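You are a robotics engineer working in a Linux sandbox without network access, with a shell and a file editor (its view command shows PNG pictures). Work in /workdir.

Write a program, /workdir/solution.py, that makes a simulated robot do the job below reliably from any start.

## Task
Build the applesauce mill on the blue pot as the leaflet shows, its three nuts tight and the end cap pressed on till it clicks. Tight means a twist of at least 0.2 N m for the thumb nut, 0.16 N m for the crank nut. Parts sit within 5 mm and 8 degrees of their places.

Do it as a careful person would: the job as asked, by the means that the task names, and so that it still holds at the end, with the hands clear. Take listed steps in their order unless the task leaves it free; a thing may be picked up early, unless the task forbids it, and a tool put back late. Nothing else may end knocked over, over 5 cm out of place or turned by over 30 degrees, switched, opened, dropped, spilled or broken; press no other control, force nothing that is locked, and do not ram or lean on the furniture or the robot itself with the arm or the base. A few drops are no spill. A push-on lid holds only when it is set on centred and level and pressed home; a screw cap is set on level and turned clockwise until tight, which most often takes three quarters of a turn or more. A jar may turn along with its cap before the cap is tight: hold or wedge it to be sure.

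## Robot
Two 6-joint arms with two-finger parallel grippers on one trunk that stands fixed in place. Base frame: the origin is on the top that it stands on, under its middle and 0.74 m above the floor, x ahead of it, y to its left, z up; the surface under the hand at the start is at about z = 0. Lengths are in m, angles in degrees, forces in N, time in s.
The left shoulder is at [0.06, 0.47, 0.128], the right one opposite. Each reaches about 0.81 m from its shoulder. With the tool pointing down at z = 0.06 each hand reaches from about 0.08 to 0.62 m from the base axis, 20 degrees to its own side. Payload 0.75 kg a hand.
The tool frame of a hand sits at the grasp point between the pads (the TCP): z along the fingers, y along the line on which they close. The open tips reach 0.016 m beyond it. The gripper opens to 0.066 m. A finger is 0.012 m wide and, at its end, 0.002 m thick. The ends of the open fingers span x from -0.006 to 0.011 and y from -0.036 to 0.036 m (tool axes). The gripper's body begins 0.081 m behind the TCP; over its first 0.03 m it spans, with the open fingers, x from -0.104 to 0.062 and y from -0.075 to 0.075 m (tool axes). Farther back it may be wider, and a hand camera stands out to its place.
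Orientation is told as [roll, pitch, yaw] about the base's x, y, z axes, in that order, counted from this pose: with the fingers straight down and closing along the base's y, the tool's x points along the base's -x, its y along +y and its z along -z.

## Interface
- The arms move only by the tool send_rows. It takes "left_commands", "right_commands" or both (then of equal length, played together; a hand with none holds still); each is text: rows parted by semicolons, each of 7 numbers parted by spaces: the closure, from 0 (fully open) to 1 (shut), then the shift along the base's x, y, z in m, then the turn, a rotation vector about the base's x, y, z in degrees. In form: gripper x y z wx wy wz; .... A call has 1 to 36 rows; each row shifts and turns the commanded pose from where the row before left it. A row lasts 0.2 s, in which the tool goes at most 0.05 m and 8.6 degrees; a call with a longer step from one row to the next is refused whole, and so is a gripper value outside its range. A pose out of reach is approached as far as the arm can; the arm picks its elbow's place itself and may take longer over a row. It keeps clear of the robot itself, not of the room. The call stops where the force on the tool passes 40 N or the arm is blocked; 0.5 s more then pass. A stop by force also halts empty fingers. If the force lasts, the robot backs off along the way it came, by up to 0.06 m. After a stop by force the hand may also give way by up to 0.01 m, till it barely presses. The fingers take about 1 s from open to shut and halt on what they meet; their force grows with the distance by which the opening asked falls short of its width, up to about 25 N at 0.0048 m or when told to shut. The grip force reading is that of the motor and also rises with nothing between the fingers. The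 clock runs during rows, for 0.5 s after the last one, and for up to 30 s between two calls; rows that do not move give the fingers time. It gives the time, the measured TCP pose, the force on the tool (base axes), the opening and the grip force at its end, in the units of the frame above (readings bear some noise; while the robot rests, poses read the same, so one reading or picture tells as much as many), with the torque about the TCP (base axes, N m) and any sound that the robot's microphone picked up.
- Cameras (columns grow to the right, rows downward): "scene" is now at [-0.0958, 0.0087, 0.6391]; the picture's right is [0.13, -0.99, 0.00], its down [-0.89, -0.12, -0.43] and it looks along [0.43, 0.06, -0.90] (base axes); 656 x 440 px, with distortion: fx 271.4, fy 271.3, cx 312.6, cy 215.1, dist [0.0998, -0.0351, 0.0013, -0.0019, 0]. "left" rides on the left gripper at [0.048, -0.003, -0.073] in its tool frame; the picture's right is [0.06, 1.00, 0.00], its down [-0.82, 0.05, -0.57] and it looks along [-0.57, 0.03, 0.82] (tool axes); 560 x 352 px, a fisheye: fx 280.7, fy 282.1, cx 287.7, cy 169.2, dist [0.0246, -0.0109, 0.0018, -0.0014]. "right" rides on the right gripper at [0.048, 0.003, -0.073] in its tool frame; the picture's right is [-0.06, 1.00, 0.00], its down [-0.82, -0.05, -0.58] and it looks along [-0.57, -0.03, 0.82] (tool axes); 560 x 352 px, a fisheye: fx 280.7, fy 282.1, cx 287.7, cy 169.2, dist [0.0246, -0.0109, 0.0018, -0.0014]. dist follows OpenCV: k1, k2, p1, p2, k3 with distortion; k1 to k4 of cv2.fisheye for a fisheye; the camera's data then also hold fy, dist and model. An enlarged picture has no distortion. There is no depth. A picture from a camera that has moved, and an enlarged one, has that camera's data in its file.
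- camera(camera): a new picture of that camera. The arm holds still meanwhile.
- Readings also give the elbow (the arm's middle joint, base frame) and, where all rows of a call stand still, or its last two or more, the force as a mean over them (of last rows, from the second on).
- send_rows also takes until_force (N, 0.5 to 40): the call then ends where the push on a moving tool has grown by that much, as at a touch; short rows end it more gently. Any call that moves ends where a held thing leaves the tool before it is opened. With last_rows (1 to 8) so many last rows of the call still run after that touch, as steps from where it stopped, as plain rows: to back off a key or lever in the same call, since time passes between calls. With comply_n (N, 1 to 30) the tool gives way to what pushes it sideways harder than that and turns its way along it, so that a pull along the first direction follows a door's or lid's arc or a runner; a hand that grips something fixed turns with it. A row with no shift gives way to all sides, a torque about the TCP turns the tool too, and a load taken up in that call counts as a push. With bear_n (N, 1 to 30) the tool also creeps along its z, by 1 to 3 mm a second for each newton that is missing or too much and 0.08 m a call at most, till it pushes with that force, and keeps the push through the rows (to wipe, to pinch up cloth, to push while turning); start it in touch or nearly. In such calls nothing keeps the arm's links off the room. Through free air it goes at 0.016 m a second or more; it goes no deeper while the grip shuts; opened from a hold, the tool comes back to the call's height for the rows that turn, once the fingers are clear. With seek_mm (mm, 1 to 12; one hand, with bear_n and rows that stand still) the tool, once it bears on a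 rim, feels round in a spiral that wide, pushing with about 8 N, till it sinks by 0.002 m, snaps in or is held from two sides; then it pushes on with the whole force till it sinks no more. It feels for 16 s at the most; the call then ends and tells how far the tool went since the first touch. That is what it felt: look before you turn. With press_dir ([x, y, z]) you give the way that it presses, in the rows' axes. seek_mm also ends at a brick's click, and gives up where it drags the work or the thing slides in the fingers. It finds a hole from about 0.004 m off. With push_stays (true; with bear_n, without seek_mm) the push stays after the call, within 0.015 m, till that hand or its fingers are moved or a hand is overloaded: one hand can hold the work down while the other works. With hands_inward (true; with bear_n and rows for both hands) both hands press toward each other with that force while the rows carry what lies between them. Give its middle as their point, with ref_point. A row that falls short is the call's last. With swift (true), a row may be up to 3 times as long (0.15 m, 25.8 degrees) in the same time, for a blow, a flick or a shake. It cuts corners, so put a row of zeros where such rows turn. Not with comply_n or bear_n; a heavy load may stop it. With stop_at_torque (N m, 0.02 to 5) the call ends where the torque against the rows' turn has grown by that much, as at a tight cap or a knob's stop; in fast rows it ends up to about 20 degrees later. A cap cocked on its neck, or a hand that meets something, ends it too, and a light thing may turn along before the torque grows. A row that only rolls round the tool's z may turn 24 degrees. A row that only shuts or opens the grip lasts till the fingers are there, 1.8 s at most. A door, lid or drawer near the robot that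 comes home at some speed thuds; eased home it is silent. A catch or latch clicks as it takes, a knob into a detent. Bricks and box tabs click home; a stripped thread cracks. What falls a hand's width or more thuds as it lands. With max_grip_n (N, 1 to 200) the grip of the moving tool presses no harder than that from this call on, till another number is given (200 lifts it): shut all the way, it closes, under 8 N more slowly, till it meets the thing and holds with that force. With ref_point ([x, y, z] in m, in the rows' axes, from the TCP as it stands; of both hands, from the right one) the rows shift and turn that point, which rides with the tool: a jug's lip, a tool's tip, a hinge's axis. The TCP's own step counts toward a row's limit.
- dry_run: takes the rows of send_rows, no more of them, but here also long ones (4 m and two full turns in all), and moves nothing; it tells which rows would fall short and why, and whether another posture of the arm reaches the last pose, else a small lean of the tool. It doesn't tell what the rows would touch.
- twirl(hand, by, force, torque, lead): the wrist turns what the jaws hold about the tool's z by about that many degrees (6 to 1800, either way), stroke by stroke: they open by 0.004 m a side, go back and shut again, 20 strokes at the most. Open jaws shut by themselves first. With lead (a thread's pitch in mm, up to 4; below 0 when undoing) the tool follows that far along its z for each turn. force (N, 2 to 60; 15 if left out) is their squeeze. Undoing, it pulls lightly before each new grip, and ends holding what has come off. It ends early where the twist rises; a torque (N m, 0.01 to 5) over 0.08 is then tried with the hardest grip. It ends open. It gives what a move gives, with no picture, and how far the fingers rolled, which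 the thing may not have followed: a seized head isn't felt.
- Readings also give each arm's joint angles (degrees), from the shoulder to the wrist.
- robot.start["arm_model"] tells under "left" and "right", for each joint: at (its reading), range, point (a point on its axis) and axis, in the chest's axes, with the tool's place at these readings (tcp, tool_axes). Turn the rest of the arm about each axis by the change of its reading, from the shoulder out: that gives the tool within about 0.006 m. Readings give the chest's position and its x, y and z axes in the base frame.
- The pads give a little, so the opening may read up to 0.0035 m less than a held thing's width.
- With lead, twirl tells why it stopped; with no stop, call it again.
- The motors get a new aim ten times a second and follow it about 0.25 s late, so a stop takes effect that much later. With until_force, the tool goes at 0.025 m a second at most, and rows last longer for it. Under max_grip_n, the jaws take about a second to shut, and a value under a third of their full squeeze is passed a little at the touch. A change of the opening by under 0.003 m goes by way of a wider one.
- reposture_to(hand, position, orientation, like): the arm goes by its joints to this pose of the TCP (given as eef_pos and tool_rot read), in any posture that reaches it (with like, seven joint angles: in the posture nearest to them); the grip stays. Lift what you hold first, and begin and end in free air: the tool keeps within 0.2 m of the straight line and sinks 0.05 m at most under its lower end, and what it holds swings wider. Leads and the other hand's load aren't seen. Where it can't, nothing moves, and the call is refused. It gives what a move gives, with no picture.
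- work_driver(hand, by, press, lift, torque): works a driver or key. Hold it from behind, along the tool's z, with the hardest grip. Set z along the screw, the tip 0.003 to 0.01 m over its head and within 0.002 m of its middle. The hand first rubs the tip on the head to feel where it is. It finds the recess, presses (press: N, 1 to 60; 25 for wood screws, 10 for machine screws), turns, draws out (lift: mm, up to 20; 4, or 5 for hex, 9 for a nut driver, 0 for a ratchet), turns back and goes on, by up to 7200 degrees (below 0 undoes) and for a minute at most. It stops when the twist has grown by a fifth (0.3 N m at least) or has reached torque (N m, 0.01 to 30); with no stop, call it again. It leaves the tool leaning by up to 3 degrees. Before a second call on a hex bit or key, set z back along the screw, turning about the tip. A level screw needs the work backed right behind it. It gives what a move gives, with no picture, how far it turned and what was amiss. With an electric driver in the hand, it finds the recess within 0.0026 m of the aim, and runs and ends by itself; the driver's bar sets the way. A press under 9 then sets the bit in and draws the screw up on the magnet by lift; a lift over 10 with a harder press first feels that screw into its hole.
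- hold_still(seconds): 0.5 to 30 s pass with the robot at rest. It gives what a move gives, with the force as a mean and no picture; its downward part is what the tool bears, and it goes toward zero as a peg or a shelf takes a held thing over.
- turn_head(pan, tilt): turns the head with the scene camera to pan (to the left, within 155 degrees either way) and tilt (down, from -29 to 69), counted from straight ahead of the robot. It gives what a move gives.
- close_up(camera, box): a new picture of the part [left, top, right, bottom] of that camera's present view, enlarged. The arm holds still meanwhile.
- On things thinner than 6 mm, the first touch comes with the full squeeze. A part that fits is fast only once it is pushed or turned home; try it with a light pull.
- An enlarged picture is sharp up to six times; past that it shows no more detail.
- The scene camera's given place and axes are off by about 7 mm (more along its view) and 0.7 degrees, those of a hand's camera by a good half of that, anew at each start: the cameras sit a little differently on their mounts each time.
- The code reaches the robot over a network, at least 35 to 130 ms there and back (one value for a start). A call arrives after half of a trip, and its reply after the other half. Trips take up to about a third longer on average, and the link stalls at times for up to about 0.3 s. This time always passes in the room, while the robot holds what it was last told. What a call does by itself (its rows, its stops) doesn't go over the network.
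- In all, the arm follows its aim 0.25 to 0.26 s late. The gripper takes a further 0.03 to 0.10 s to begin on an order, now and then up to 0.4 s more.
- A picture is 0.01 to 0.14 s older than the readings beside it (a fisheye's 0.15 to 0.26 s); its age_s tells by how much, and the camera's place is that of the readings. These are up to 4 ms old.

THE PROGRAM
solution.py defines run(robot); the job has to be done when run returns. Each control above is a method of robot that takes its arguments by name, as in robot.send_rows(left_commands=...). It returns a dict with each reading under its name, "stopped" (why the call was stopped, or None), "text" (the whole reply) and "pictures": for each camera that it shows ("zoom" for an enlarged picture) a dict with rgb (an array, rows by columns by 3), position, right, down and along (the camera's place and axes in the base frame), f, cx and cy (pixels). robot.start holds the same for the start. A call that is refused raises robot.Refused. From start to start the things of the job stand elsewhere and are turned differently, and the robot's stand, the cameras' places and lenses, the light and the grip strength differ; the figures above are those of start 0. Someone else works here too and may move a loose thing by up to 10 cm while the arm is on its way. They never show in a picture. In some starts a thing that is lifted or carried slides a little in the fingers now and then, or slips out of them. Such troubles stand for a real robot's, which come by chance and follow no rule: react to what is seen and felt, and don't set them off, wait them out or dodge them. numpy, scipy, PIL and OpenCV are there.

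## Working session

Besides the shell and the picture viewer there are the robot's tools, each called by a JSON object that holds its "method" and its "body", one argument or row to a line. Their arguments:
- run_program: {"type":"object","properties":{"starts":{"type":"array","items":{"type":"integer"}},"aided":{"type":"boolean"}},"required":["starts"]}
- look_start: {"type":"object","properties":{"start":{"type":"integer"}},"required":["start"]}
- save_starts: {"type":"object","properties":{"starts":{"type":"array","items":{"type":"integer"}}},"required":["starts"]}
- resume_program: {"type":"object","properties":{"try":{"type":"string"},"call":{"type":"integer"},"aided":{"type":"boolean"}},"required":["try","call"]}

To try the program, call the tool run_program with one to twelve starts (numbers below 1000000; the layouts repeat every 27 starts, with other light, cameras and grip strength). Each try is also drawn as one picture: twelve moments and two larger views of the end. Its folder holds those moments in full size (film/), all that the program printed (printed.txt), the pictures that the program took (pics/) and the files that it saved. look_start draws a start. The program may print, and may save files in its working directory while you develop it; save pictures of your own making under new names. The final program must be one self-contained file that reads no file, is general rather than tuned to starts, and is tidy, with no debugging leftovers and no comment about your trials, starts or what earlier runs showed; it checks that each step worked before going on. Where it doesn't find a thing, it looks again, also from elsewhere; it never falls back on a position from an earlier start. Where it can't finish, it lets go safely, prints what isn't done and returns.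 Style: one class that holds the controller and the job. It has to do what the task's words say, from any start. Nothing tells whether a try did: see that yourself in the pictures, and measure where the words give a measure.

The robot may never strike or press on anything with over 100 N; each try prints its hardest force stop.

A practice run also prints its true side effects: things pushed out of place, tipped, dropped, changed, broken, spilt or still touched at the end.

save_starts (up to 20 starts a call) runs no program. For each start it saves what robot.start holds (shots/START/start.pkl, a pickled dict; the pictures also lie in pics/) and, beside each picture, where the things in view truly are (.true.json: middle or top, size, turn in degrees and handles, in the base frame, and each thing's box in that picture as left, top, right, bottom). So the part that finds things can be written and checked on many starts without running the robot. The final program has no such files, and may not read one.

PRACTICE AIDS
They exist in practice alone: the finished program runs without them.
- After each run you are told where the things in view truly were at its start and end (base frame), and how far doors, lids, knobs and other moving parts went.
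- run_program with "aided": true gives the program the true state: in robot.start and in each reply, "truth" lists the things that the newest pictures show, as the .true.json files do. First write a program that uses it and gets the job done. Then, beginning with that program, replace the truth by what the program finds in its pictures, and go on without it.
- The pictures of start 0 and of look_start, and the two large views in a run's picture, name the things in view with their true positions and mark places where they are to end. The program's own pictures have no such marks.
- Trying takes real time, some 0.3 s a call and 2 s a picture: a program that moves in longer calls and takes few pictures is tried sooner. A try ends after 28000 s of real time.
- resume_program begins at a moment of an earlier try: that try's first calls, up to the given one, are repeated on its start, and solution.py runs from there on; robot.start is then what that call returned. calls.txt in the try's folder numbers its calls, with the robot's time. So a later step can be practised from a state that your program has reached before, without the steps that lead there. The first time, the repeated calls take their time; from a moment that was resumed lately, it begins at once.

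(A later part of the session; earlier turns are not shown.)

```bash
cd /workdir; cat src/60_job.py
```

```text
    # ---- Handling ----

    def travel(self, hand, goal):
        self.droop[hand] *= 0.5
        self.follow(hand, self.route(hand, goal), rest=4)

    def park(self, hand):
        side = np.sign(self.shoulder[hand][1])
        goal = self.tool_at(self.shoulder[hand] + (0.2, 0.12 * side, 0.13), 31 * side)
        if norm(step_between(self.where(hand), goal)[:3]) > 0.05:
            self.travel(hand, goal)
            self.reset_aim(hand)

    def park_both(self):
        for hand in self.HANDS:
            self.park(hand)

    def other(self, hand):
        return self.HANDS[hand == 'left']

    def use(self, hand):
        self.park(self.other(hand))

    def open_to(self, hand, opening):
        self.closure[hand] = max(0.0, 1 - opening / self.WIDEST)

    def learn_mount(self, hand):
        """The fingers show how the camera sits on the hand."""
        camera, corners = hand + ' camera', list(itertools.product((-0.03, 0.03), (-0.05, 0.05), (0, 0.02)))
        picture, fits = self.take(camera, moved(self.where(hand), corners)), []
        for offset in itertools.product((0, -0.008, 0.008), repeat=3):
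            self.add_frame(camera, hand, self.given_mount[hand] @ shift(*offset), spread(5, 0.4))
            found = self.fit(picture, hand, self.where(hand, camera), self.doubt(hand, camera))
            fits.append((found, self.local[camera]))
        found, self.local[camera] = max(fits, key=lambda fit: fit[0]['quality'] if fit[0] else 0)
        if not found or found['quality'] < 0.85 - 0.04 * self.setbacks:
            raise Mishap(f'the {hand} camera does not show the fingers plainly')
        self.learn(hand, camera, found['information'], found['pull'])

    def settle(self, hand, goal, tolerance, tries=3, free=True):
        for _ in range(tries):
            if norm(step_between(self.where(hand), goal)[:3] * (1, 1, 0.7)) < tolerance:
                break
            self.follow(hand, self.line(self.where(hand), goal, 0.01), free, rest=1)

    def near(self, name, distance):
        """The thing and the things round it, the large ones first."""
        names = [n for n in self.things() if n in ('pot', 'holder', *self.PARTS)
                 and norm((self.where(n) - self.where(name))[:2, 3]) < distance]
        return sorted(names, key=lambda n: -len(self.skins[n]))

    def drawn_up(self, hand, tool, height):
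        """The tool drawn up by a height, within the plane between its fingers."""
        way = (0, 0, 1) - tool[2, 1] * tool[:3, 1]
        return self.raised(hand, shift(*way[:2] * height / way[2]) @ tool, tool[2, 3] + height)

    def headroom(self, name, grasp):
        """How far the open fingers have to rise from a grasp to be clear of the part."""
        points = (self.skins[name] - moved(grasp, self.PAD)) @ self.where(name)[:3, :3].T
        return points[norm(points[:, :2], axis=1) < 0.02, 2].max(initial=0) + 0.012

    def withdraw(self, hand):
        """Draws the hand up till its fingers and its load are clear of all that is under them."""
        tool = self.where(hand)
        points = moved(tool, np.vstack([self.load(hand), self.skin(self.shape(hand)[:6], 0.006)]))
        rise = (np.maximum(self.relief()[2][self.cells(points)], 0) - points[:, 2]).max() + 0.015
        if rise > 0:
            self.follow(hand, self.line(tool, self.drawn_up(hand, tool, rise), 0.007))

    def pick(self, hand, name, grasp):
        clear = self.headroom(name, grasp)

        def over(height):
            return self.drawn_up(hand, self.where(name) @ grasp, height)

        def check(*view):
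            if not self.look(hand + ' camera', name, *view)[name]:
                self.lose(name)
                raise Mishap(f'the {name} is not where it was')

        self.use(hand)
        self.open_to(hand, self.WIDEST)
        self.travel(hand, self.raised(hand, over(clear + 0.01) @ shift(z=-0.05)))
        self.loosen(self.chain(name)[-1], 0.03 * self.leeway(self.chain(name)[-1]))
        check(0.04, self.near(name, 0.12))
        self.open_to(hand, self.gap(name))
        self.follow(hand, self.line(self.where(hand), over(clear + 0.003), 0.015), rest=3)
        check()
        self.settle(hand, over(clear - 0.003), 0.003, 2)
        self.settle(hand, over(0.002), 0.001, 1)
        self.settle(hand, over(0), 0.001, 2, free=False)
        self.closure[hand] = 1.0
        self.relax(hand)
        self.origin[name], self.grasp[name] = self.where(name), grasp
        self.attach(name, hand)
        turn = 2 if self.PARTS[name].period else 0
        self.loosen(name, spread((0.7, 1.5, 0.7), (2, 2, turn)), grasp @ shift(*self.PAD))
        tool = self.where(hand)
        self.follow(hand, self.line(tool, self.raised(hand, tool, tool[2, 3] + 0.028), 0.007), rest=3)
        if self.empty(hand) or not self.look(hand + ' camera', name)[name]:
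            raise Mishap(f'the {name} is not in the fingers')
        self.leave_base(hand)
        self.withdraw(hand)

    def leave_base(self, hand):
        """Draws a wide load away from the arm's own base, which it would brush as it rises."""
        tool = self.where(hand)
        outward = (moved(tool, self.load(hand)) - self.shoulder[hand])[:, :2]
        lack = 0.135 - norm(outward, axis=1).min()
        if lack > 0.01:
            self.follow(hand, self.line(tool, shift(*lack * unit(outward.mean(0)), lack / 3) @ tool, 0.01))

    def empty(self, hand):
        return self.opening[hand] < 0.0008

    def release(self, hand, name, parent):
        rise = self.headroom(name, self.where(hand, name)) + 0.02
        self.relax(hand)
        self.open_to(hand, self.gap(name))
        self.attach(name, parent)
        self.send(hand, [], rest=1)
        self.follow(hand, self.line(self.where(hand), self.drawn_up(hand, self.where(hand), rise), 0.01), rest=3)

    def mill(self):
        return [name for name in ('pot', *self.PARTS) if name in self.local and 'pot' in self.chain(name)]

    def unsettle(self):
        """Work on the mill shifts its parts within their play."""
        self.loosen('pot', spread((1, 1, 0), (0, 0, 0.2)))
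        for name in self.mill()[1:]:
            part, T = self.PARTS[name], self.local[name]
            play = dict(collar=1, bowl=0.8, sieve=0.7, spring=1.2, grip=0.5).get(name, 0.3)
            turn = dict(bowl=2, spindle=5, paddle=2.5, bar=0.3, crank=2.5).get(name, 0.1)
            tilt = dict(spindle=1.2, paddle=1.5, washer=2, bush=1, crank=2, grip=1, cap=2).get(name, 0.2)
            kept = np.array([name in ('collar', 'bowl', 'sieve')] * 2 + [name in (*self.TORQUES, 'cap')])
            heading = bearing(T[:, 0])
            heading -= wrapped(heading, 180) * (name == 'bar')
            rest = pose((0, 0, heading), np.where(kept, T[:3, 3], np.multiply(part.seat, MM)))
            if name == 'spindle' and 'bush' not in self.mill():
                rest[:3, :3] = T[:3, :3]
            elif name == 'crank':
                # The crank hangs down toward its pin till its nut draws it straight.
                rest = rest @ pose((0, np.interp(self.thread['crank nut'], (0, 2), (2.7, 9.5)), 0))
            self.add_frame(name, part.base, rest, spread((play, play, 1 if kept[2] else 0.4), (tilt, tilt, turn)))
        if 'bush' in self.mill():
            # The bush holds the spindle in the bar's hole.
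            information = np.diag([1, 1, 0, 0, 0, 0]) / (0.5 * MM) ** 2
            self.learn('bush', 'bar', information, information @ untwist(self.where('bar', 'bush')))

    def carrying(self, hand, name, height):
        """The tool's pose that puts the held part at a height in mm over its seat."""
        return self.where('seat') @ shift(z=height * MM) @ self.where(hand, name)

    def offset(self, name):
        """Where the part is, counted from its seat: three lengths in mm and three angles."""
        return step_between(np.eye(4), self.where(name, 'seat')) / (MM, MM, MM, 1, 1, 1)

    def landmarks(self):
        """The things at the seat whose edges are plain enough to steer by, the plainest first."""
        if self.parent.get('seat') == 'holder':
            return ['holder']
        names = set(self.mill()) - ({'collar', 'sieve', 'spring'} if 'paddle' in self.mill() else set())
        return sorted(names, key=lambda n: (n != 'bar', n == 'pot', -len(self.skins[n])))

    def watch(self, hand, name, margin):
        if self.parent[name] == hand:
            self.loosen(name, self.leeway(name) * 0.003)
        landmarks = [n for n in self.landmarks() if n != 'pot' or 'bar' not in self.mill()]
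        return self.look(hand + ' camera', name, margin, landmarks)

    def view_share(self, hand, tool, points):
        """The share of these points that the hand's camera would see from a pose, past the fingers and their load."""
        camera, points = hand + ' camera', moved(self.where(hand) @ inv(tool), points)
        pixels = self.project(self.lens[camera], moved(inv(self.where(camera)), points))
        others = [name for name in (*self.HANDS, *self.things()) if hand not in self.chain(name)]
        return (self.inside(self.lens[camera], pixels) & self.in_sight(points, camera, others)).mean()

    def vantage(self, hand, name, height, thrift):
        """The pose near the one over the seat in which the part hides least of what it is to go on."""
        base, relief, load = self.parent['seat'], self.relief()[[2, 2, 2, 3, 4]], self.load(hand)
        points = self.skins[base]
        nearby = norm((points - self.local['seat'][:3, 3])[:, :2], axis=1) < 0.1
        points = points[nearby & (points[:, 2] > points[:, 2].max() - 0.012)]
        points = moved(self.where(base), self.random.choice(points, 150)) + self.random.normal(0, 0.002, (150, 3))
        over, views = self.carrying(hand, name, height), []
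        for distance, a in [(0, 0), *itertools.product((0.012, 0.022, 0.04, 0.06), range(0, 360, 45))]:
            tool = self.raised(hand, shift(*spin(a + bearing(over[:, 1]))[:2, 0] * distance) @ over)
            views.append((self.view_share(hand, tool, points) - thrift * distance
                          - 0.004 * self.strain(hand, tool, self.opening[hand], 0, relief, load), tool))
        return max(views, key=lambda view: view[0])[1]

    def sight(self, hand, name):
        """Holds the part near its place and looks at both."""
        entry = self.PARTS[name].entry
        self.travel(hand, self.vantage(hand, name, entry + 30, 4))
        self.unsettle()
        views = [self.watch(hand, name, 0.08)]
        self.follow(hand, self.line(self.where(hand), self.vantage(hand, name, entry + 16, 12), 0.01))
        views += [self.look('scene camera', name, 0.04, self.landmarks()), self.watch(hand, name, 0.045)]
        for thing in (name, self.landmarks()[0], *({self.parent['seat']} - {'spindle', 'bowl'})):
            if self.empty(hand) or not any(view[thing] for view in views):
                raise Mishap(f'the {thing} is not where it should be')

    def line_up(self, hand, name, height):
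        """Brings the part exactly over its seat, just above a height."""
        room = self.joint_room(self.posture(hand, self.as_read(hand, self.carrying(hand, name, height + 4))))
        if room[2] < -13 or room[3:].min() < -2:
            raise Mishap(f'the hand cannot reach the seat as it holds the {name}')
        for above in (10, 7, 5, 3.5, 2.5, 2, 2):
            self.follow(hand, self.line(self.where(hand), self.carrying(hand, name, height + above), 0.008), rest=1)
            offset = self.offset(name)
            if above < 6 and norm(offset[:2]) + abs(offset[5]) * (name == 'bar') < 0.6:
                break

    def sink(self, hand, name, end):
        """Lowers the part toward a height over its seat, till it is there or sinks no more."""
        for stride in itertools.chain((5, 7), itertools.repeat(9)):
            height = self.offset(name)[2]
            goal = max(height - stride, end - 3)
            self.follow(hand, self.line(self.where(hand), self.carrying(hand, name, goal), 0.0046), False, rest=1)
            now = self.offset(name)[2]
            if now < end + 0.7 or (now > height - 1.5 and stride > 5) or self.clicked:
                return

    def stir(self, hand, name):
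        """Rubs the part round on the rim that it has caught on, till it sinks into the hole. Tells whether it did."""
        height = self.offset(name)[2]
        tool = self.carrying(hand, name, height - 3.5)
        for radius in (0.8, 1.3, 1.9, 2.6):
            self.follow(hand, [shift(*spin(a)[:2, 0] * radius * MM) @ tool for a in range(0, 360, 30)], False, rest=0)
            if self.offset(name)[2] < height - 1.5:
                return True
        return False

    def press(self):
        """Presses the held cap down on the pin, no harder than it takes to hear it click."""
        start, down = self.where('left'), -self.where('crank')[:3, 2]
        for depth in range(3, 16 + 2 * self.setbacks, 2):
            if not self.clicked and step_between(start, self.where('left'))[2] > -0.006:
                self.follow('left', [shift(*down * depth * MM) @ start], False, rest=1)

    def insert(self, hand, name, height, end):
        """Lowers the held part from a height over its seat. Where it catches, it is lifted and tried a little aside."""
        entry = self.PARTS[name].entry
        for attempt in range(12):
            if attempt % 3 == 0 and height > entry - 3:
                self.sight(hand, name)
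            seat, size = self.local['seat'], np.sqrt(attempt // 2 * (1 + self.setbacks))
            turn = size * (-1) ** attempt * {'bar': 0.3, 'paddle': 3.5, 'crank': 3.5}.get(name, 0)
            self.local['seat'] = seat @ spin(137 * attempt) @ shift(0.6 * size * MM) @ spin(turn - 137 * attempt)
            self.line_up(hand, name, height)
            self.sink(hand, name, end)
            self.local['seat'] = seat
            if name == 'bush' and end + 3.5 < self.offset(name)[2] < 12 and self.stir(hand, name):
                self.sink(hand, name, end)
            if name == 'cap' and self.offset(name)[2] < 4.5:
                self.press()
            self.unsettle()
            if self.clicked:
                return
            if not (self.watch(hand, name, 0.04)[name] or self.watch(hand, name, 0.03)[name]):
                raise Mishap(f'the {name} has shifted in the fingers')
            *aside, height = self.offset(name)[:3]
            if name == 'cap' or norm(aside) > (3 + attempt / 3 if name in self.TORQUES else 8) or height < end - 8:
                height = max(height, entry)
            elif height < end + min(3.5, (entry + attempt) / 3):
                return
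            if lean(self.grasp[name] @ self.local[name]) > (15 if name in self.TORQUES else 25):
                raise Mishap(f'the {name} has tipped in the fingers')
            lift = shift(z=(height + 8 - self.offset(name)[2]) * MM)
            self.follow(hand, self.line(self.where(hand), lift @ self.where(hand), 0.004), False, rest=1)
        raise Mishap(f'the {name} does not go onto its seat')
< truncated lines 274-386 >
... cost < (np.inf if angle else 35):
                break
        if not moves:
            raise Mishap(f'no hand can set the {name} upright')
        _, hand, grasp, place = min(moves, key=lambda move: move[0])
        self.pick(hand, name, grasp)
        self.set_down(hand, name, place)

    def make_room(self):
        """Sets those parts aside that the finished mill would keep the hands from."""
        for name in [name for name in self.near('pot', 0.25) if name in list(self.PARTS)[2:]]:
            self.add_frame('finished mill', 'pot', np.eye(4), spread(0, 0))
            relief = self.relief(but=[name, 'bowl'])
            self.forget('finished mill')
            picks = [self.options(hand, name, [self.where(name)], 0.03, self.TILTS, relief) for hand in self.HANDS]
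            if min(cost for cost, _, _ in itertools.chain(*picks)) > 18:
                self.relay(name)

    def tilts(self, name):
        """The tilts with which a part may be fitted: a nut is held upright, ready to be turned."""
        return self.TILTS[:1 if name in self.TORQUES else None]

    def fetch(self, name):
        """Gets the part into the hand that is to fit it, if need be by way of the table's middle. Gives that hand."""
        part = self.PARTS[name]
        hands, rise = self.HANDS if name in ('collar', 'bowl', 'spindle') else ['left'], (part.entry + 12) * MM
        if self.parent[name] in self.HANDS:
            if self.choose_seat(name, part.base):
                return self.parent[name]
            self.put_back(self.parent[name], name)
            self.locate(name)
        relayed = False
        for moves_left in range(4, -1, -1):
            ends = [self.where(part.base) @ seat for seat in self.seats(name)]
            moves = [self.best_move(hand, name, [self.where(name)], ends, rise, self.tilts(name)) for hand in hands]
            cost, hand, grasp, end = min(moves, key=lambda move: move[0])
            easy = cost < np.inf and (len(hands) == 2 or (lean(grasp) > 160 and cost < 60))
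            if easy or relayed or not moves_left:
                break
            if self.toppled(name):
                self.stand_up(name)
            else:
                self.relay(name, ends)
                relayed = True
        if cost == np.inf:
            raise Mishap(f'no hand can bring the {name} to the mill')
        self.add_frame('seat', part.base, inv(self.where(part.base)) @ end, spread(0, 0))
        self.pick(hand, name, grasp)
        return hand

    def add_part(self, name):
        for thing in ('pot', name):
            if thing not in self.local:
                self.locate(thing)
        if name in self.mill():
            return self.inspect(name, again=True)
        hand, height = self.fetch(name), self.PARTS[name].entry
        self.clicked = False
        if name in ('washer', 'bush'):
            # Once they are on the spindle, these parts draw it to the middle, where the bar's hole is.
            self.insert(hand, name, height, 13)
            self.attach('seat', 'bar' if name == 'bush' else 'bowl')
            seat, height = spin(bearing(self.local['seat'][:, 0])) @ shift(z=self.local['seat'][2, 3]), 10
            self.add_frame('seat', self.parent['seat'], seat, spread(0, 0))
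        self.insert(hand, name, height, self.THREAD if name in self.TORQUES else 2 * (name == 'bush'))
        self.release(hand, name, self.PARTS[name].base)
        self.unsettle()
        self.loosen(name, spread(1, 1.5))
        self.inspect(name, self.watch(hand, name, 0.04)[name])

    def inspect(self, name, seen=False, again=False):
        """Makes sure that a part which has been let go sits in its place."""
        proud = name in (*self.TORQUES, 'cap')
        if not (seen and proud):
            self.park_both()
            seen = self.look('scene camera', name, 0.05, self.landmarks())[name] is not False or seen
        if not seen:
            if again:
                self.lose(name)
            raise Mishap(f'the {name} is not on the mill')
        x, y, z = self.local[name][:3, 3] / MM - self.PARTS[name].seat
        if np.hypot(x, y) > (4 if name == 'collar' else 7) or not -8 < z < (13 if proud else 6.5):
            self.attach(name, None)
            raise Mishap(f'the {name} does not sit right')
        self.unsettle()

    # ---- Turning things about their axes, with the left hand upright ----

    def grip_on_axis(self, name, pads, roll):
        """Grips a part of the mill at a height in mm, with the last joint at an angle and the arm relaxed."""
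        def over(height):
            point = moved(self.where(name), (0, 0, (pads + height) * MM))
            return self.tool_at(point, self.outward(name) - roll) @ shift(self.PAD[0])

        self.open_to('left', self.gap(name) + 0.002)
        if norm(step_between(self.where('left'), over(0))[:2]) > 0.01:
            self.travel('left', self.raised('left', over(40)))
        else:
            self.roll('left', self.posture('left', self.as_read('left', over(0)))[5] - self.aim['left'][5], 23)
        if step_between(over(0), self.where('left'))[2] > 0.012:
            self.watch('left', name, 0.04)
            self.settle('left', over(18), 0.002)
            self.settle('left', over(6), 0.002)
        self.unsettle()
        if not self.watch('left', name, 0.03)[name]:
            raise Mishap(f'the {name} is not between the fingers')
        self.settle('left', over(0), 0.001)
        self.closure['left'] = 1.0
        self.relax('left')
        if self.empty('left'):
            raise Mishap(f'the fingers miss the {name}')

    def let_go(self, name, rise=0.0):
        self.relax('left')
        self.open_to('left', self.gap(name) + 0.002)
        self.send('left', [], rest=1)
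        if rise:
            self.follow('left', self.line(self.where('left'), self.drawn_up('left', self.where('left'), rise), 0.01))

    def revolve(self, name, heading, tolerance):
        """Turns the bar with the bowl, or the crank by its nut, to a heading."""
        def lack():
            """A loose nut would come off if it were turned far anticlockwise, so it goes the long way round."""
            angle = wrapped(heading - self.heading(name))
            return angle - 360 * (self.thread.get(handle, 0) > 0 and angle > tolerance + 5)

        handle, base = 'crank nut' if name == 'crank' else name, self.PARTS[name].base
        for _ in range(5):
            angle = lack()
            if abs(angle) < tolerance + self.setbacks:
                return
            self.use('left')
            roll = np.clip(angle / 2 + wrapped(self.outward(name) - self.heading(name) - angle / 2, 180), -160, 160)
            self.grip_on_axis(handle, self.PARTS[handle].pads[0] + 1, roll)
            # The closing fingers may turn what they grip.
            self.unsettle()
            self.watch('left', name, 0.04)
            angle = roll - np.clip(roll - lack(), -160, 160)
            self.roll('left', -angle, 5)
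            self.local[base] = self.local[base] @ spin(angle)
            self.let_go(handle, 0.04)
            self.unsettle()
            self.watch('left', name, 0.04)
        raise Mishap(f'the {name} does not turn')

    def align(self, name):
        """Turns the bar, or the crank, into line with the pot's handles, as the leaflet draws them."""
        if name == 'bar':
            self.park_both()
            self.unsettle()
            self.look('scene camera', 'pot', 0.03, self.landmarks())
            # The pot's outline also matches fairly well when it is off by the thickness of a handle.
            picture = self.take('scene camera', self.around('pot', 0.03))
            turn = bearing(self.best_turn(picture, 'pot', self.where('pot', 'scene camera'), (0, -5, 5))[:, 0])
            near, line, tolerance = self.heading('bar'), self.heading('pot') + turn + self.BOWL_DRAG, 2.5
        else:
            near, line, tolerance = self.outward('bar') + 180, self.heading('bar'), 4.5
        self.revolve(name, near + wrapped(line - near, 180), tolerance)

    def pin_hold(self):
        """How the right hand stops the crank: nearly level, under the left hand, with the pin between its fingers."""
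        return self.tool_at((0.054, 0, 0.03), 180, 80)

    def hold_crank(self):
        relief, axis = self.relief(but=['crank']), shift(*self.where('crank')[:3, 3])

        def strain(heading):
            tools = [axis @ spin(heading) @ self.pin_hold() @ shift(z=-back) for back in (0, 0.06)]
            return sum(min(self.strain('right', tool, 0.03, 0.04, relief), 500) for tool in tools)

        self.revolve('crank', min(range(0, 360, 5), key=strain), 7)
        self.use('right')
        self.open_to('right', 0.05)
        self.travel('right', shift(z=0.015) @ self.where('crank') @ self.pin_hold() @ shift(z=-0.05))
        for back in (0.025, 0):
            self.watch('right', 'crank', 0.05)
            self.settle('right', self.where('crank') @ self.pin_hold() @ shift(z=-back), 0.002)
        self.open_to('right', 0.011)
        self.send('right', [], rest=1)

    def free_crank(self):
        self.use('right')
        self.open_to('right', 0.04)
        self.send('right', [], rest=1)
        self.follow('right', self.line(self.where('right'), self.where('right') @ shift(z=-0.06), 0.01))

    def screw_down(self, name):
        """Runs a nut down in long strokes, then turns it step by step till it is tight, and keeps hold of it.

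        It aims well above the torque that is asked for, and gives up some of that margin if the fingers keep slipping.
        """
        part, goal, idle = self.PARTS[name], self.TORQUES[name] + self.SPARE_TORQUES[name], [0.05]
        for _ in range(14):
            self.grip_on_axis(name, 9 - 0.4 * self.thread[name], -150)
            height = min(self.thread[name], self.local[name][2, 3] / MM - part.seat[2] + 1.2)
            turned, torque = np.clip(360 * (height - 0.6), 0, 300), 0
            self.thread[name] = max(height - 300 / 360, 0)
            if turned:
                idle.append(self.roll('left', turned, 18))
            while turned < 300 and self.opening['left'] > (part.width - 2.5) * MM:
                step = np.clip(60 * (goal - torque), 2.5, 15)
                turned, torque = turned + step, self.roll('left', step, 8) - np.median(idle)
                if torque > goal:
                    torque = np.mean([self.roll('left', 0, 1) for _ in range(2)]) - np.median(idle)
                    if torque > goal:
                        self.thread[name] = 0
                        return
                    goal = max(goal - 0.01, self.TORQUES[name] + 0.04)
            self.let_go(name)
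        raise Mishap(f'the {name} does not get tight')

    def tighten(self, name):
        if name == 'crank nut':
            self.hold_crank()
        self.screw_down(name)
        if name == 'crank nut':
            self.roll('left', -self.CRANK_PLAY, 5)
        self.let_go(name, 0.04)
        self.unsettle()
        self.watch('left', name, 0.05)
        if name == 'crank nut':
            self.free_crank()

    def secure_cap(self):
        """Presses the cap once more if it has sprung off its catch."""
        if self.setbacks and not self.clicked:
            self.add_part('cap')
        if not self.clicked:
            self.grip_on_axis('cap', 7, wrapped(self.outward('cap') - self.heading('crank'), 180))
            self.press()
            self.let_go('cap', 0.04)
            self.unsettle()
            self.watch('left', 'cap', 0.06)
        if not self.clicked:
            raise Mishap('the cap does not click')

    # ---- The job ----

    def recover(self, for_good=False):
        """After a mishap: gets the hands clear, looks at everything afresh, and puts back what is still held."""
        self.note(self.robot.hold_still(seconds=1))
        for hand in self.HANDS:
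            if self.held(hand) and self.empty(hand):
                self.lose(self.held(hand)[0])
            self.droop[hand][:] = 0
            self.aim[hand] = self.aim[hand] - self.lead(hand)
            if not self.held(hand):
                self.open_to(hand, self.opening[hand] + 0.012)
                self.send(hand, [])
            self.reset_aim(hand)
            self.withdraw(hand)
            self.park(hand)
        if 'scene camera' in self.local:
            self.review()
        if len(self.mill()) > 1:
            self.unsettle()
            top = self.mill()[:3][-1]
            shifts = [shift(x, y) for x, y in itertools.product(np.arange(-0.1, 0.11, 0.04), repeat=2)]
            picture = self.take('scene camera', self.around(top, 0.1))
            self.refind(picture, top, 'pot', shifts, spread((15, 15, 0), (0, 0, 5)))
            self.look('scene camera', top, 0.04, self.landmarks())
        for hand in self.HANDS:
            for name in self.held(hand):
                if for_good or name not in ('collar', 'spindle') or self.setbacks > 2:
                    self.put_back(hand, name)

    def persist(self, step, *arguments):
        """Does a step, and after a mishap does it over. Tells whether it got done."""
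        self.bumps = []
        for self.setbacks in range(6):
            try:
                if self.setbacks:
                    self.recover()
                step(*arguments)
                return True
            except Exception as problem:
                self.report(problem)
        return False

    @staticmethod
    def report(problem):
        print(f'Setback: {problem}.')

    def steps(self):
        """The job's steps, each as a description, a method and its arguments."""
        yield 'find the parts', self.survey
        for name in self.PARTS:
            yield f'fit the {name}', self.add_part, name
            if name == 'collar':
                yield 'make room round the pot', self.make_room
            if name in self.TORQUES:
                yield f'tighten the {name}', self.tighten, name
            if name == 'second thumb nut':
                yield "line the bar up with the pot's handles", self.align, 'bar'
            if name == 'crank nut':
                yield 'line the crank up with the bar', self.align, 'crank'
        yield 'press the cap on', self.secure_cap
        yield 'leave the crank in line with the bar', self.align, 'crank'

    def build(self):
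        steps, undone = list(self.steps()), []
        while steps:
            description, step, *arguments = steps.pop(0)
            if not self.persist(step, *arguments):
                undone.append(description)
                self.persist(self.recover, True)
                if step not in (self.align, self.make_room):
                    undone, steps = undone + [later[0] for later in steps], []
        for hand in self.HANDS:
            self.persist(self.park, hand)
        print('Not done: ' + '; '.join(undone) + '.' if undone else 'The mill is built.')


def run(robot):
    MillBuilder(robot).build()
```

```bash
cd /workdir; sed -n 1,148p src/40_plan.py; cat rt_.py; cat rt2.py
```

```text
    # ---- Planning ----

    @staticmethod
    def skin(shape, gap):
        """Points all over a shape's surface."""
        points = []
        for kind, corners, centre in shape:
            if kind == 'lathe':
                for a, b in zip(corners, np.roll(corners, -1, 0)):
                    for r, z in np.linspace(a, b, int(norm(b - a) / gap) + 2):
                        angles = np.linspace(0, 2 * np.pi, int(2 * np.pi * r / gap) + 6)
                        points.append(centre + np.c_[r * np.cos(angles), r * np.sin(angles), z + 0 * angles])
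            elif kind == 'hull':
                for triangle in corners[ConvexHull(corners).simplices]:
                    count = int(norm(np.ptp(triangle, axis=0)) / gap) + 1
                    i, j = np.tril_indices(count + 1)
                    points.append(np.c_[count - i, i - j, j] @ triangle / count)
        points = np.vstack(points)
        return points[np.unique(np.round(points / gap * 1.5), axis=0, return_index=True)[1]]

    def cells(self, points):
        return tuple(np.clip(np.round((points[:, :2] - self.MAP_CORNER) / self.CELL), 0, np.subtract(self.MAP, 1))
                     .astype(int).T)

    def held(self, hand):
        return [name for name in self.things() if hand in self.chain(name)]

    def load(self, hand):
        """Points on what a hand holds, in its frame."""
        return np.vstack([np.zeros((0, 3)), *[moved(self.where(n, hand), self.skins[n][::5]) for n in self.held(hand)]])

    def relief(self, but=(), hands=()):
        """Height maps of what stands on the table: as it is, and swollen by ever wider margins."""
        heights, but = np.full(self.MAP, -1, np.float32), (*but, *self.held('left'), *self.held('right'))
        points = np.vstack([moved(self.where(name), self.skins[name]) for name in self.things() if name not in but]
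                           + [moved(self.where(hand), self.skin(self.shape(hand), 0.005)) for hand in hands])
        np.maximum.at(heights, self.cells(points), points[:, 2].astype(np.float32))
        return np.array([cv2.dilate(heights, cv2.getStructuringElement(cv2.MORPH_ELLIPSE, (2 * n + 1,) * 2))
                         + 0.7 * n * self.CELL for n in (0, 1, 2, 4, 7)])

    def crowding(self, hand, posture, opening, relief, load=None):
        """A cost for how near the arm comes to anything; infinite where it would touch."""
        _, elbow, wrist, tool = self.links(hand, posture)
        finger = self.finger + (0, opening / 2, 0)
        forearm = np.linspace(elbow[:3, 3], wrist[:3, 3], 25) - (0, 0, 0.04)
        bulk = np.vstack([moved(tool, self.body), forearm])
        points = np.vstack([bulk, *[moved(tool, p) for p in (finger, finger * (1, -1, 1), load) if p is not None]])
        cells = self.cells(points)
        near = (relief[:, cells[0], cells[1]] > points[:, 2]).sum(1)
        if near[0] or bulk[:, 2].min() < 0.008:
            return np.inf
        return (near ** 0.3 @ (0, 6, 3, 1, 0.3) + 700 * max(0, (self.unknown[cells] - points[:, 2]).max())
                + (max(0, points[:, 0].max() + 0.045 - self.wall) / 0.006) ** 2)

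    def strain(self, hand, tool, opening, rise, relief, load=None):
        """A cost for working at a pose and rising from it; infinite where that can't be done."""
        postures = np.array([self.posture(hand, shift(z=z) @ tool) for z in (0, rise)])
        room = self.joint_room(postures - np.degrees(self.errors[hand + ' arm'][:6])).min(0)
        if room.min() < 0:
            return np.inf
        bumps = sum(np.exp(-norm(step_between(bump, tool) / np.repeat((0.15, 45), 3)) ** 2) for bump in self.bumps)
        return (np.exp(-room / 6).sum() * 6 + abs(postures[0, [3, 5]]) @ (0.03, 0.02) + 25 * bumps
                + self.crowding(hand, postures[0], opening, relief, load))

    def tool_at(self, point, azimuth, tilt=0.0, side=0.0):
        """The tool with its pads at a point; its camera looks toward the azimuth, and its fingers tilt that way."""
        return pose((0, 0, azimuth), point) @ pose((side, 0, 0)) @ pose((0, -tilt, 0)) @ self.DOWN @ shift(*-self.PAD)

    def grasps(self, name, tilts):
        """The ways to hold a part: each with a cost and the tool's pose in the part's frame."""
        for tilt, (rank, z) in itertools.product(tilts, enumerate(self.PARTS[name].pads)):
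            cost = ((abs(tilt) - 90 * self.toppled(name)) / 15) ** 2 + 2 * rank
            z = MM * max(z, 5 + 0.03 * abs(tilt))
            if name == 'collar':
                for a, way in itertools.product(range(0, 360, 15), (90, -90)):
                    yield cost, spin(a) @ self.tool_at((0.068, 0, z), way, tilt)
            elif name == 'bowl':
                for a, half, way in itertools.product(range(30, 151, 15), (0, 180), (1, -1)):
                    yield cost, spin(a + half) @ self.tool_at((0.0665, 0, z), 90 * way, tilt, 21 * way)
            elif name in ('bar', 'crank'):
                spots = (0, -15, 15) if name == 'bar' else (26, 34)
                for (order, x), a in itertools.product(enumerate(spots), (0, 180)):
                    yield cost + 4 * bool(order), self.tool_at((x * MM, 0, z), a, tilt)
                for a in range(0, 360, 30) if name == 'crank' else ():
                    yield cost + 30, self.tool_at((0.06, 0, 0.028), a, tilt)
            else:
                for a in range(0, 360, 15):
                    grasp = self.tool_at((0, 0, z), a, tilt)
                    yield cost, grasp @ shift(self.PAD[0]) if 'nut' in name and not tilt else grasp

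    def gap(self, name):
        """The opening with which the fingers go over a part."""
        return (self.PARTS[name].width + (24 if name == 'bowl' else 14)) * MM

    def options(self, hand, name, places, rise, tilts, relief):
        """For each grasp, the cost of the best of these places for the part, and that place."""
        known, result = {}, []
        for cost, grasp in self.grasps(name, tilts):
            strains = []
            for place in places:
                if place[2, 2] < 0.87 and abs(place[2, :3] @ grasp[:3, 1]) > 0.13:
                    strains.append(np.inf)
                    continue
                key = ((place @ grasp).round(4) + 0).tobytes()
                if key not in known:
                    known[key] = self.strain(hand, place @ grasp, self.gap(name), rise, relief)
                    if name == 'spindle':
                        # It swivels between the fingers, and only a bent elbow has the reach to make up for that.
                        known[key] += (max(0, 45 - self.posture(hand, place @ grasp)[2]) / 4) ** 2
                strains.append(known[key])
            cost += min(strains) + self.random.uniform(0, 3 * self.setbacks)
            result.append((cost, grasp, places[np.argmin(strains)]))
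        return result

    def best_move(self, hand, name, starts, ends, rise, tilts):
        """The cheapest way for a hand to take a part from one place to another: cost, hand, grasp and the end."""
        relief = self.relief(but=[name])
        picks = self.options(hand, name, starts, 0.03, tilts, relief)
        puts = self.options(hand, name, ends, rise, tilts, relief) if min(p[0] for p in picks) < np.inf else picks
        for (cost, grasp, start), (more, _, end) in sorted(zip(picks, puts), key=lambda pair: pair[0][0] + pair[1][0]):
            if cost + more == np.inf or self.clears_base(hand, start @ grasp):
                return cost + more, hand, grasp, end
        return np.inf, hand, None, None

    def clears_base(self, hand, tool):
        """Whether the robot lets the hand go to this pose, if that is close to the arm's own base."""
        outward = (tool[:3, 3] - self.shoulder[hand])[:2]
        if norm(outward) > 0.2:
            return True
        read = self.as_read(hand, tool)
        above = self.posture(hand, shift(*0.08 * unit(outward), 0.08) @ read)
        tools = [self.links(hand, posture)[3] for posture in np.linspace(self.aim[hand], above, 8)]
        tools += [shift(*-0.003 * unit(outward)) @ self.raised(hand, read, read[2, 3] + z) for z in (0.03, 0.015, 0)]
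        rows = [self.row(1 - 0.045 / self.WIDEST, step_between(*pair)) for pair in zip(tools, tools[1:])]
        return 'fall short' not in self.robot.dry_run(**{hand + '_commands': ';'.join(rows)})['text']

    def raised(self, hand, tool, height=0.0, inward=0.0):
        """The tool at that height at least, and drawn toward the shoulder by that much.

        It comes nearer still where the reach demands that, and draws away from the arm's own base as it rises.
        """
        rise, outward = max(0, height - tool[2, 3]), (tool[:3, 3] - self.shoulder[hand])[:2]
        result = shift(*unit(outward) * np.clip(0.142 - norm(outward), 0, rise), rise) @ tool
        wrist = result[:3, 3] - self.WRIST * tool[:3, 2] - self.shoulder[hand]
        excess = norm(wrist[:2]) - np.sqrt(max(0.596 ** 2 - wrist[2] ** 2, 0.01))
        return shift(*-unit(wrist[:2]) * max(excess, inward)) @ result

from dev import *
import sys
m=load('047_start365','before_cap'); m.setbacks=0; m.bumps=[]; m.clears_base=lambda *a:True; m.unknown*=0; m.wall=np.inf
for n in ('leaflet','other leaflet','holder'): m.local[n]=shift(.03,.08)@m.local[n]
m.local['pot']=pose((0,0,0),(.338,.159,0))@spin(m.heading('pot')+82-m.heading('crank')); m.local['cap']=shift(.451,.042); m.parent['cap']=None
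name='cap'; part=m.PARTS[name]; ends=[m.where(part.base)@s for s in m.seats(name)]
cost,hand,grasp,end=m.best_move('left',name,[m.where(name)],ends,(part.entry+12)*MM,m.tilts(name))
print(cost,180-lean(grasp),m.posture(hand,m.where(name)@grasp))
rel=m.relief(but=[name])
for z in np.arange(0,.3,.02):
    t=m.raised(hand,m.where(name)@grasp,z); print('%.2f'%z,t[:3,3],m.crowding(hand,m.posture(hand,t),.018,rel))
def put(t): m.read[hand]=m.as_read(hand,t); m.local[hand+' arm']=m.true_tool(hand,m.read[hand],m.errors[hand+' arm'])
park=m.where(hand); goal=m.raised(hand,m.drawn_up(hand,m.where(name)@grasp,m.headroom(name,grasp)+.01)@shift(z=-.05))
def tr(g):
    t=time.time()
    try: r=m.route(hand,g); rel=m.relief(); print('ok',len(r),max(m.crowding(hand,m.posture(hand,t),m.opening[hand],rel,m.load(hand)) for t in r),time.time()-t)
    except Exception as e: print(e,time.time()-t)
for i in range(3): tr(goal)
put(m.where(name)@grasp); m.attach(name,hand); m.opening[hand]=.018; put(m.raised(hand,m.where(hand),m.where(hand)[2,3]+.028))
for i in range(4): tr(park)
from dev import *
from t_plan import LF
import copy
m=load('047_start365','before_cap'); m.setbacks=0; m.bumps=[]; m.clears_base=lambda *a:True; m.unknown*=0; m.wall=np.inf
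m.local['leaflet']=shift(*LF[22]); m.forget('other leaflet')
m.local['pot']=pose((0,0,0),(.338,.159,0))@spin(m.heading('pot')+82-m.heading('crank')); m.local['cap']=shift(.451,.042); m.parent['cap']=None
name='cap'; hand='left'; part=m.PARTS[name]; ends=[m.where(part.base)@s for s in m.seats(name)]; rel=m.relief(but=[name]); C=m.where(name)
picks=m.options(hand,name,[C],.03,m.TILTS,rel); puts=m.options(hand,name,ends,.021,m.TILTS,rel); park=m.where(hand)
def put(t): m.read[hand]=m.as_read(hand,t); m.local[hand+' arm']=m.true_tool(hand,m.read[hand],m.errors[hand+' arm'])
for a,b in sorted(zip(picks,puts),key=lambda p:p[0][0]+p[1][0])[:12]:
    grasp=a[1]; put(shift(z=.028)@C@grasp); m.parent[name]=hand; m.local[name]=inv(grasp); m.opening[hand]=.018
    up=[m.crowding(hand,m.posture(hand,m.raised(hand,C@grasp,z)),.018,rel) for z in np.arange(.04,.26,.02)]
    try: r=len(m.route(hand,park))
    except Exception as e: r='FAIL'
    print('%.0f+%.0f tilt %.0f'%(a[0],b[0],180-lean(grasp)),m.posture(hand,C@grasp).round(),r,np.round(up))
```

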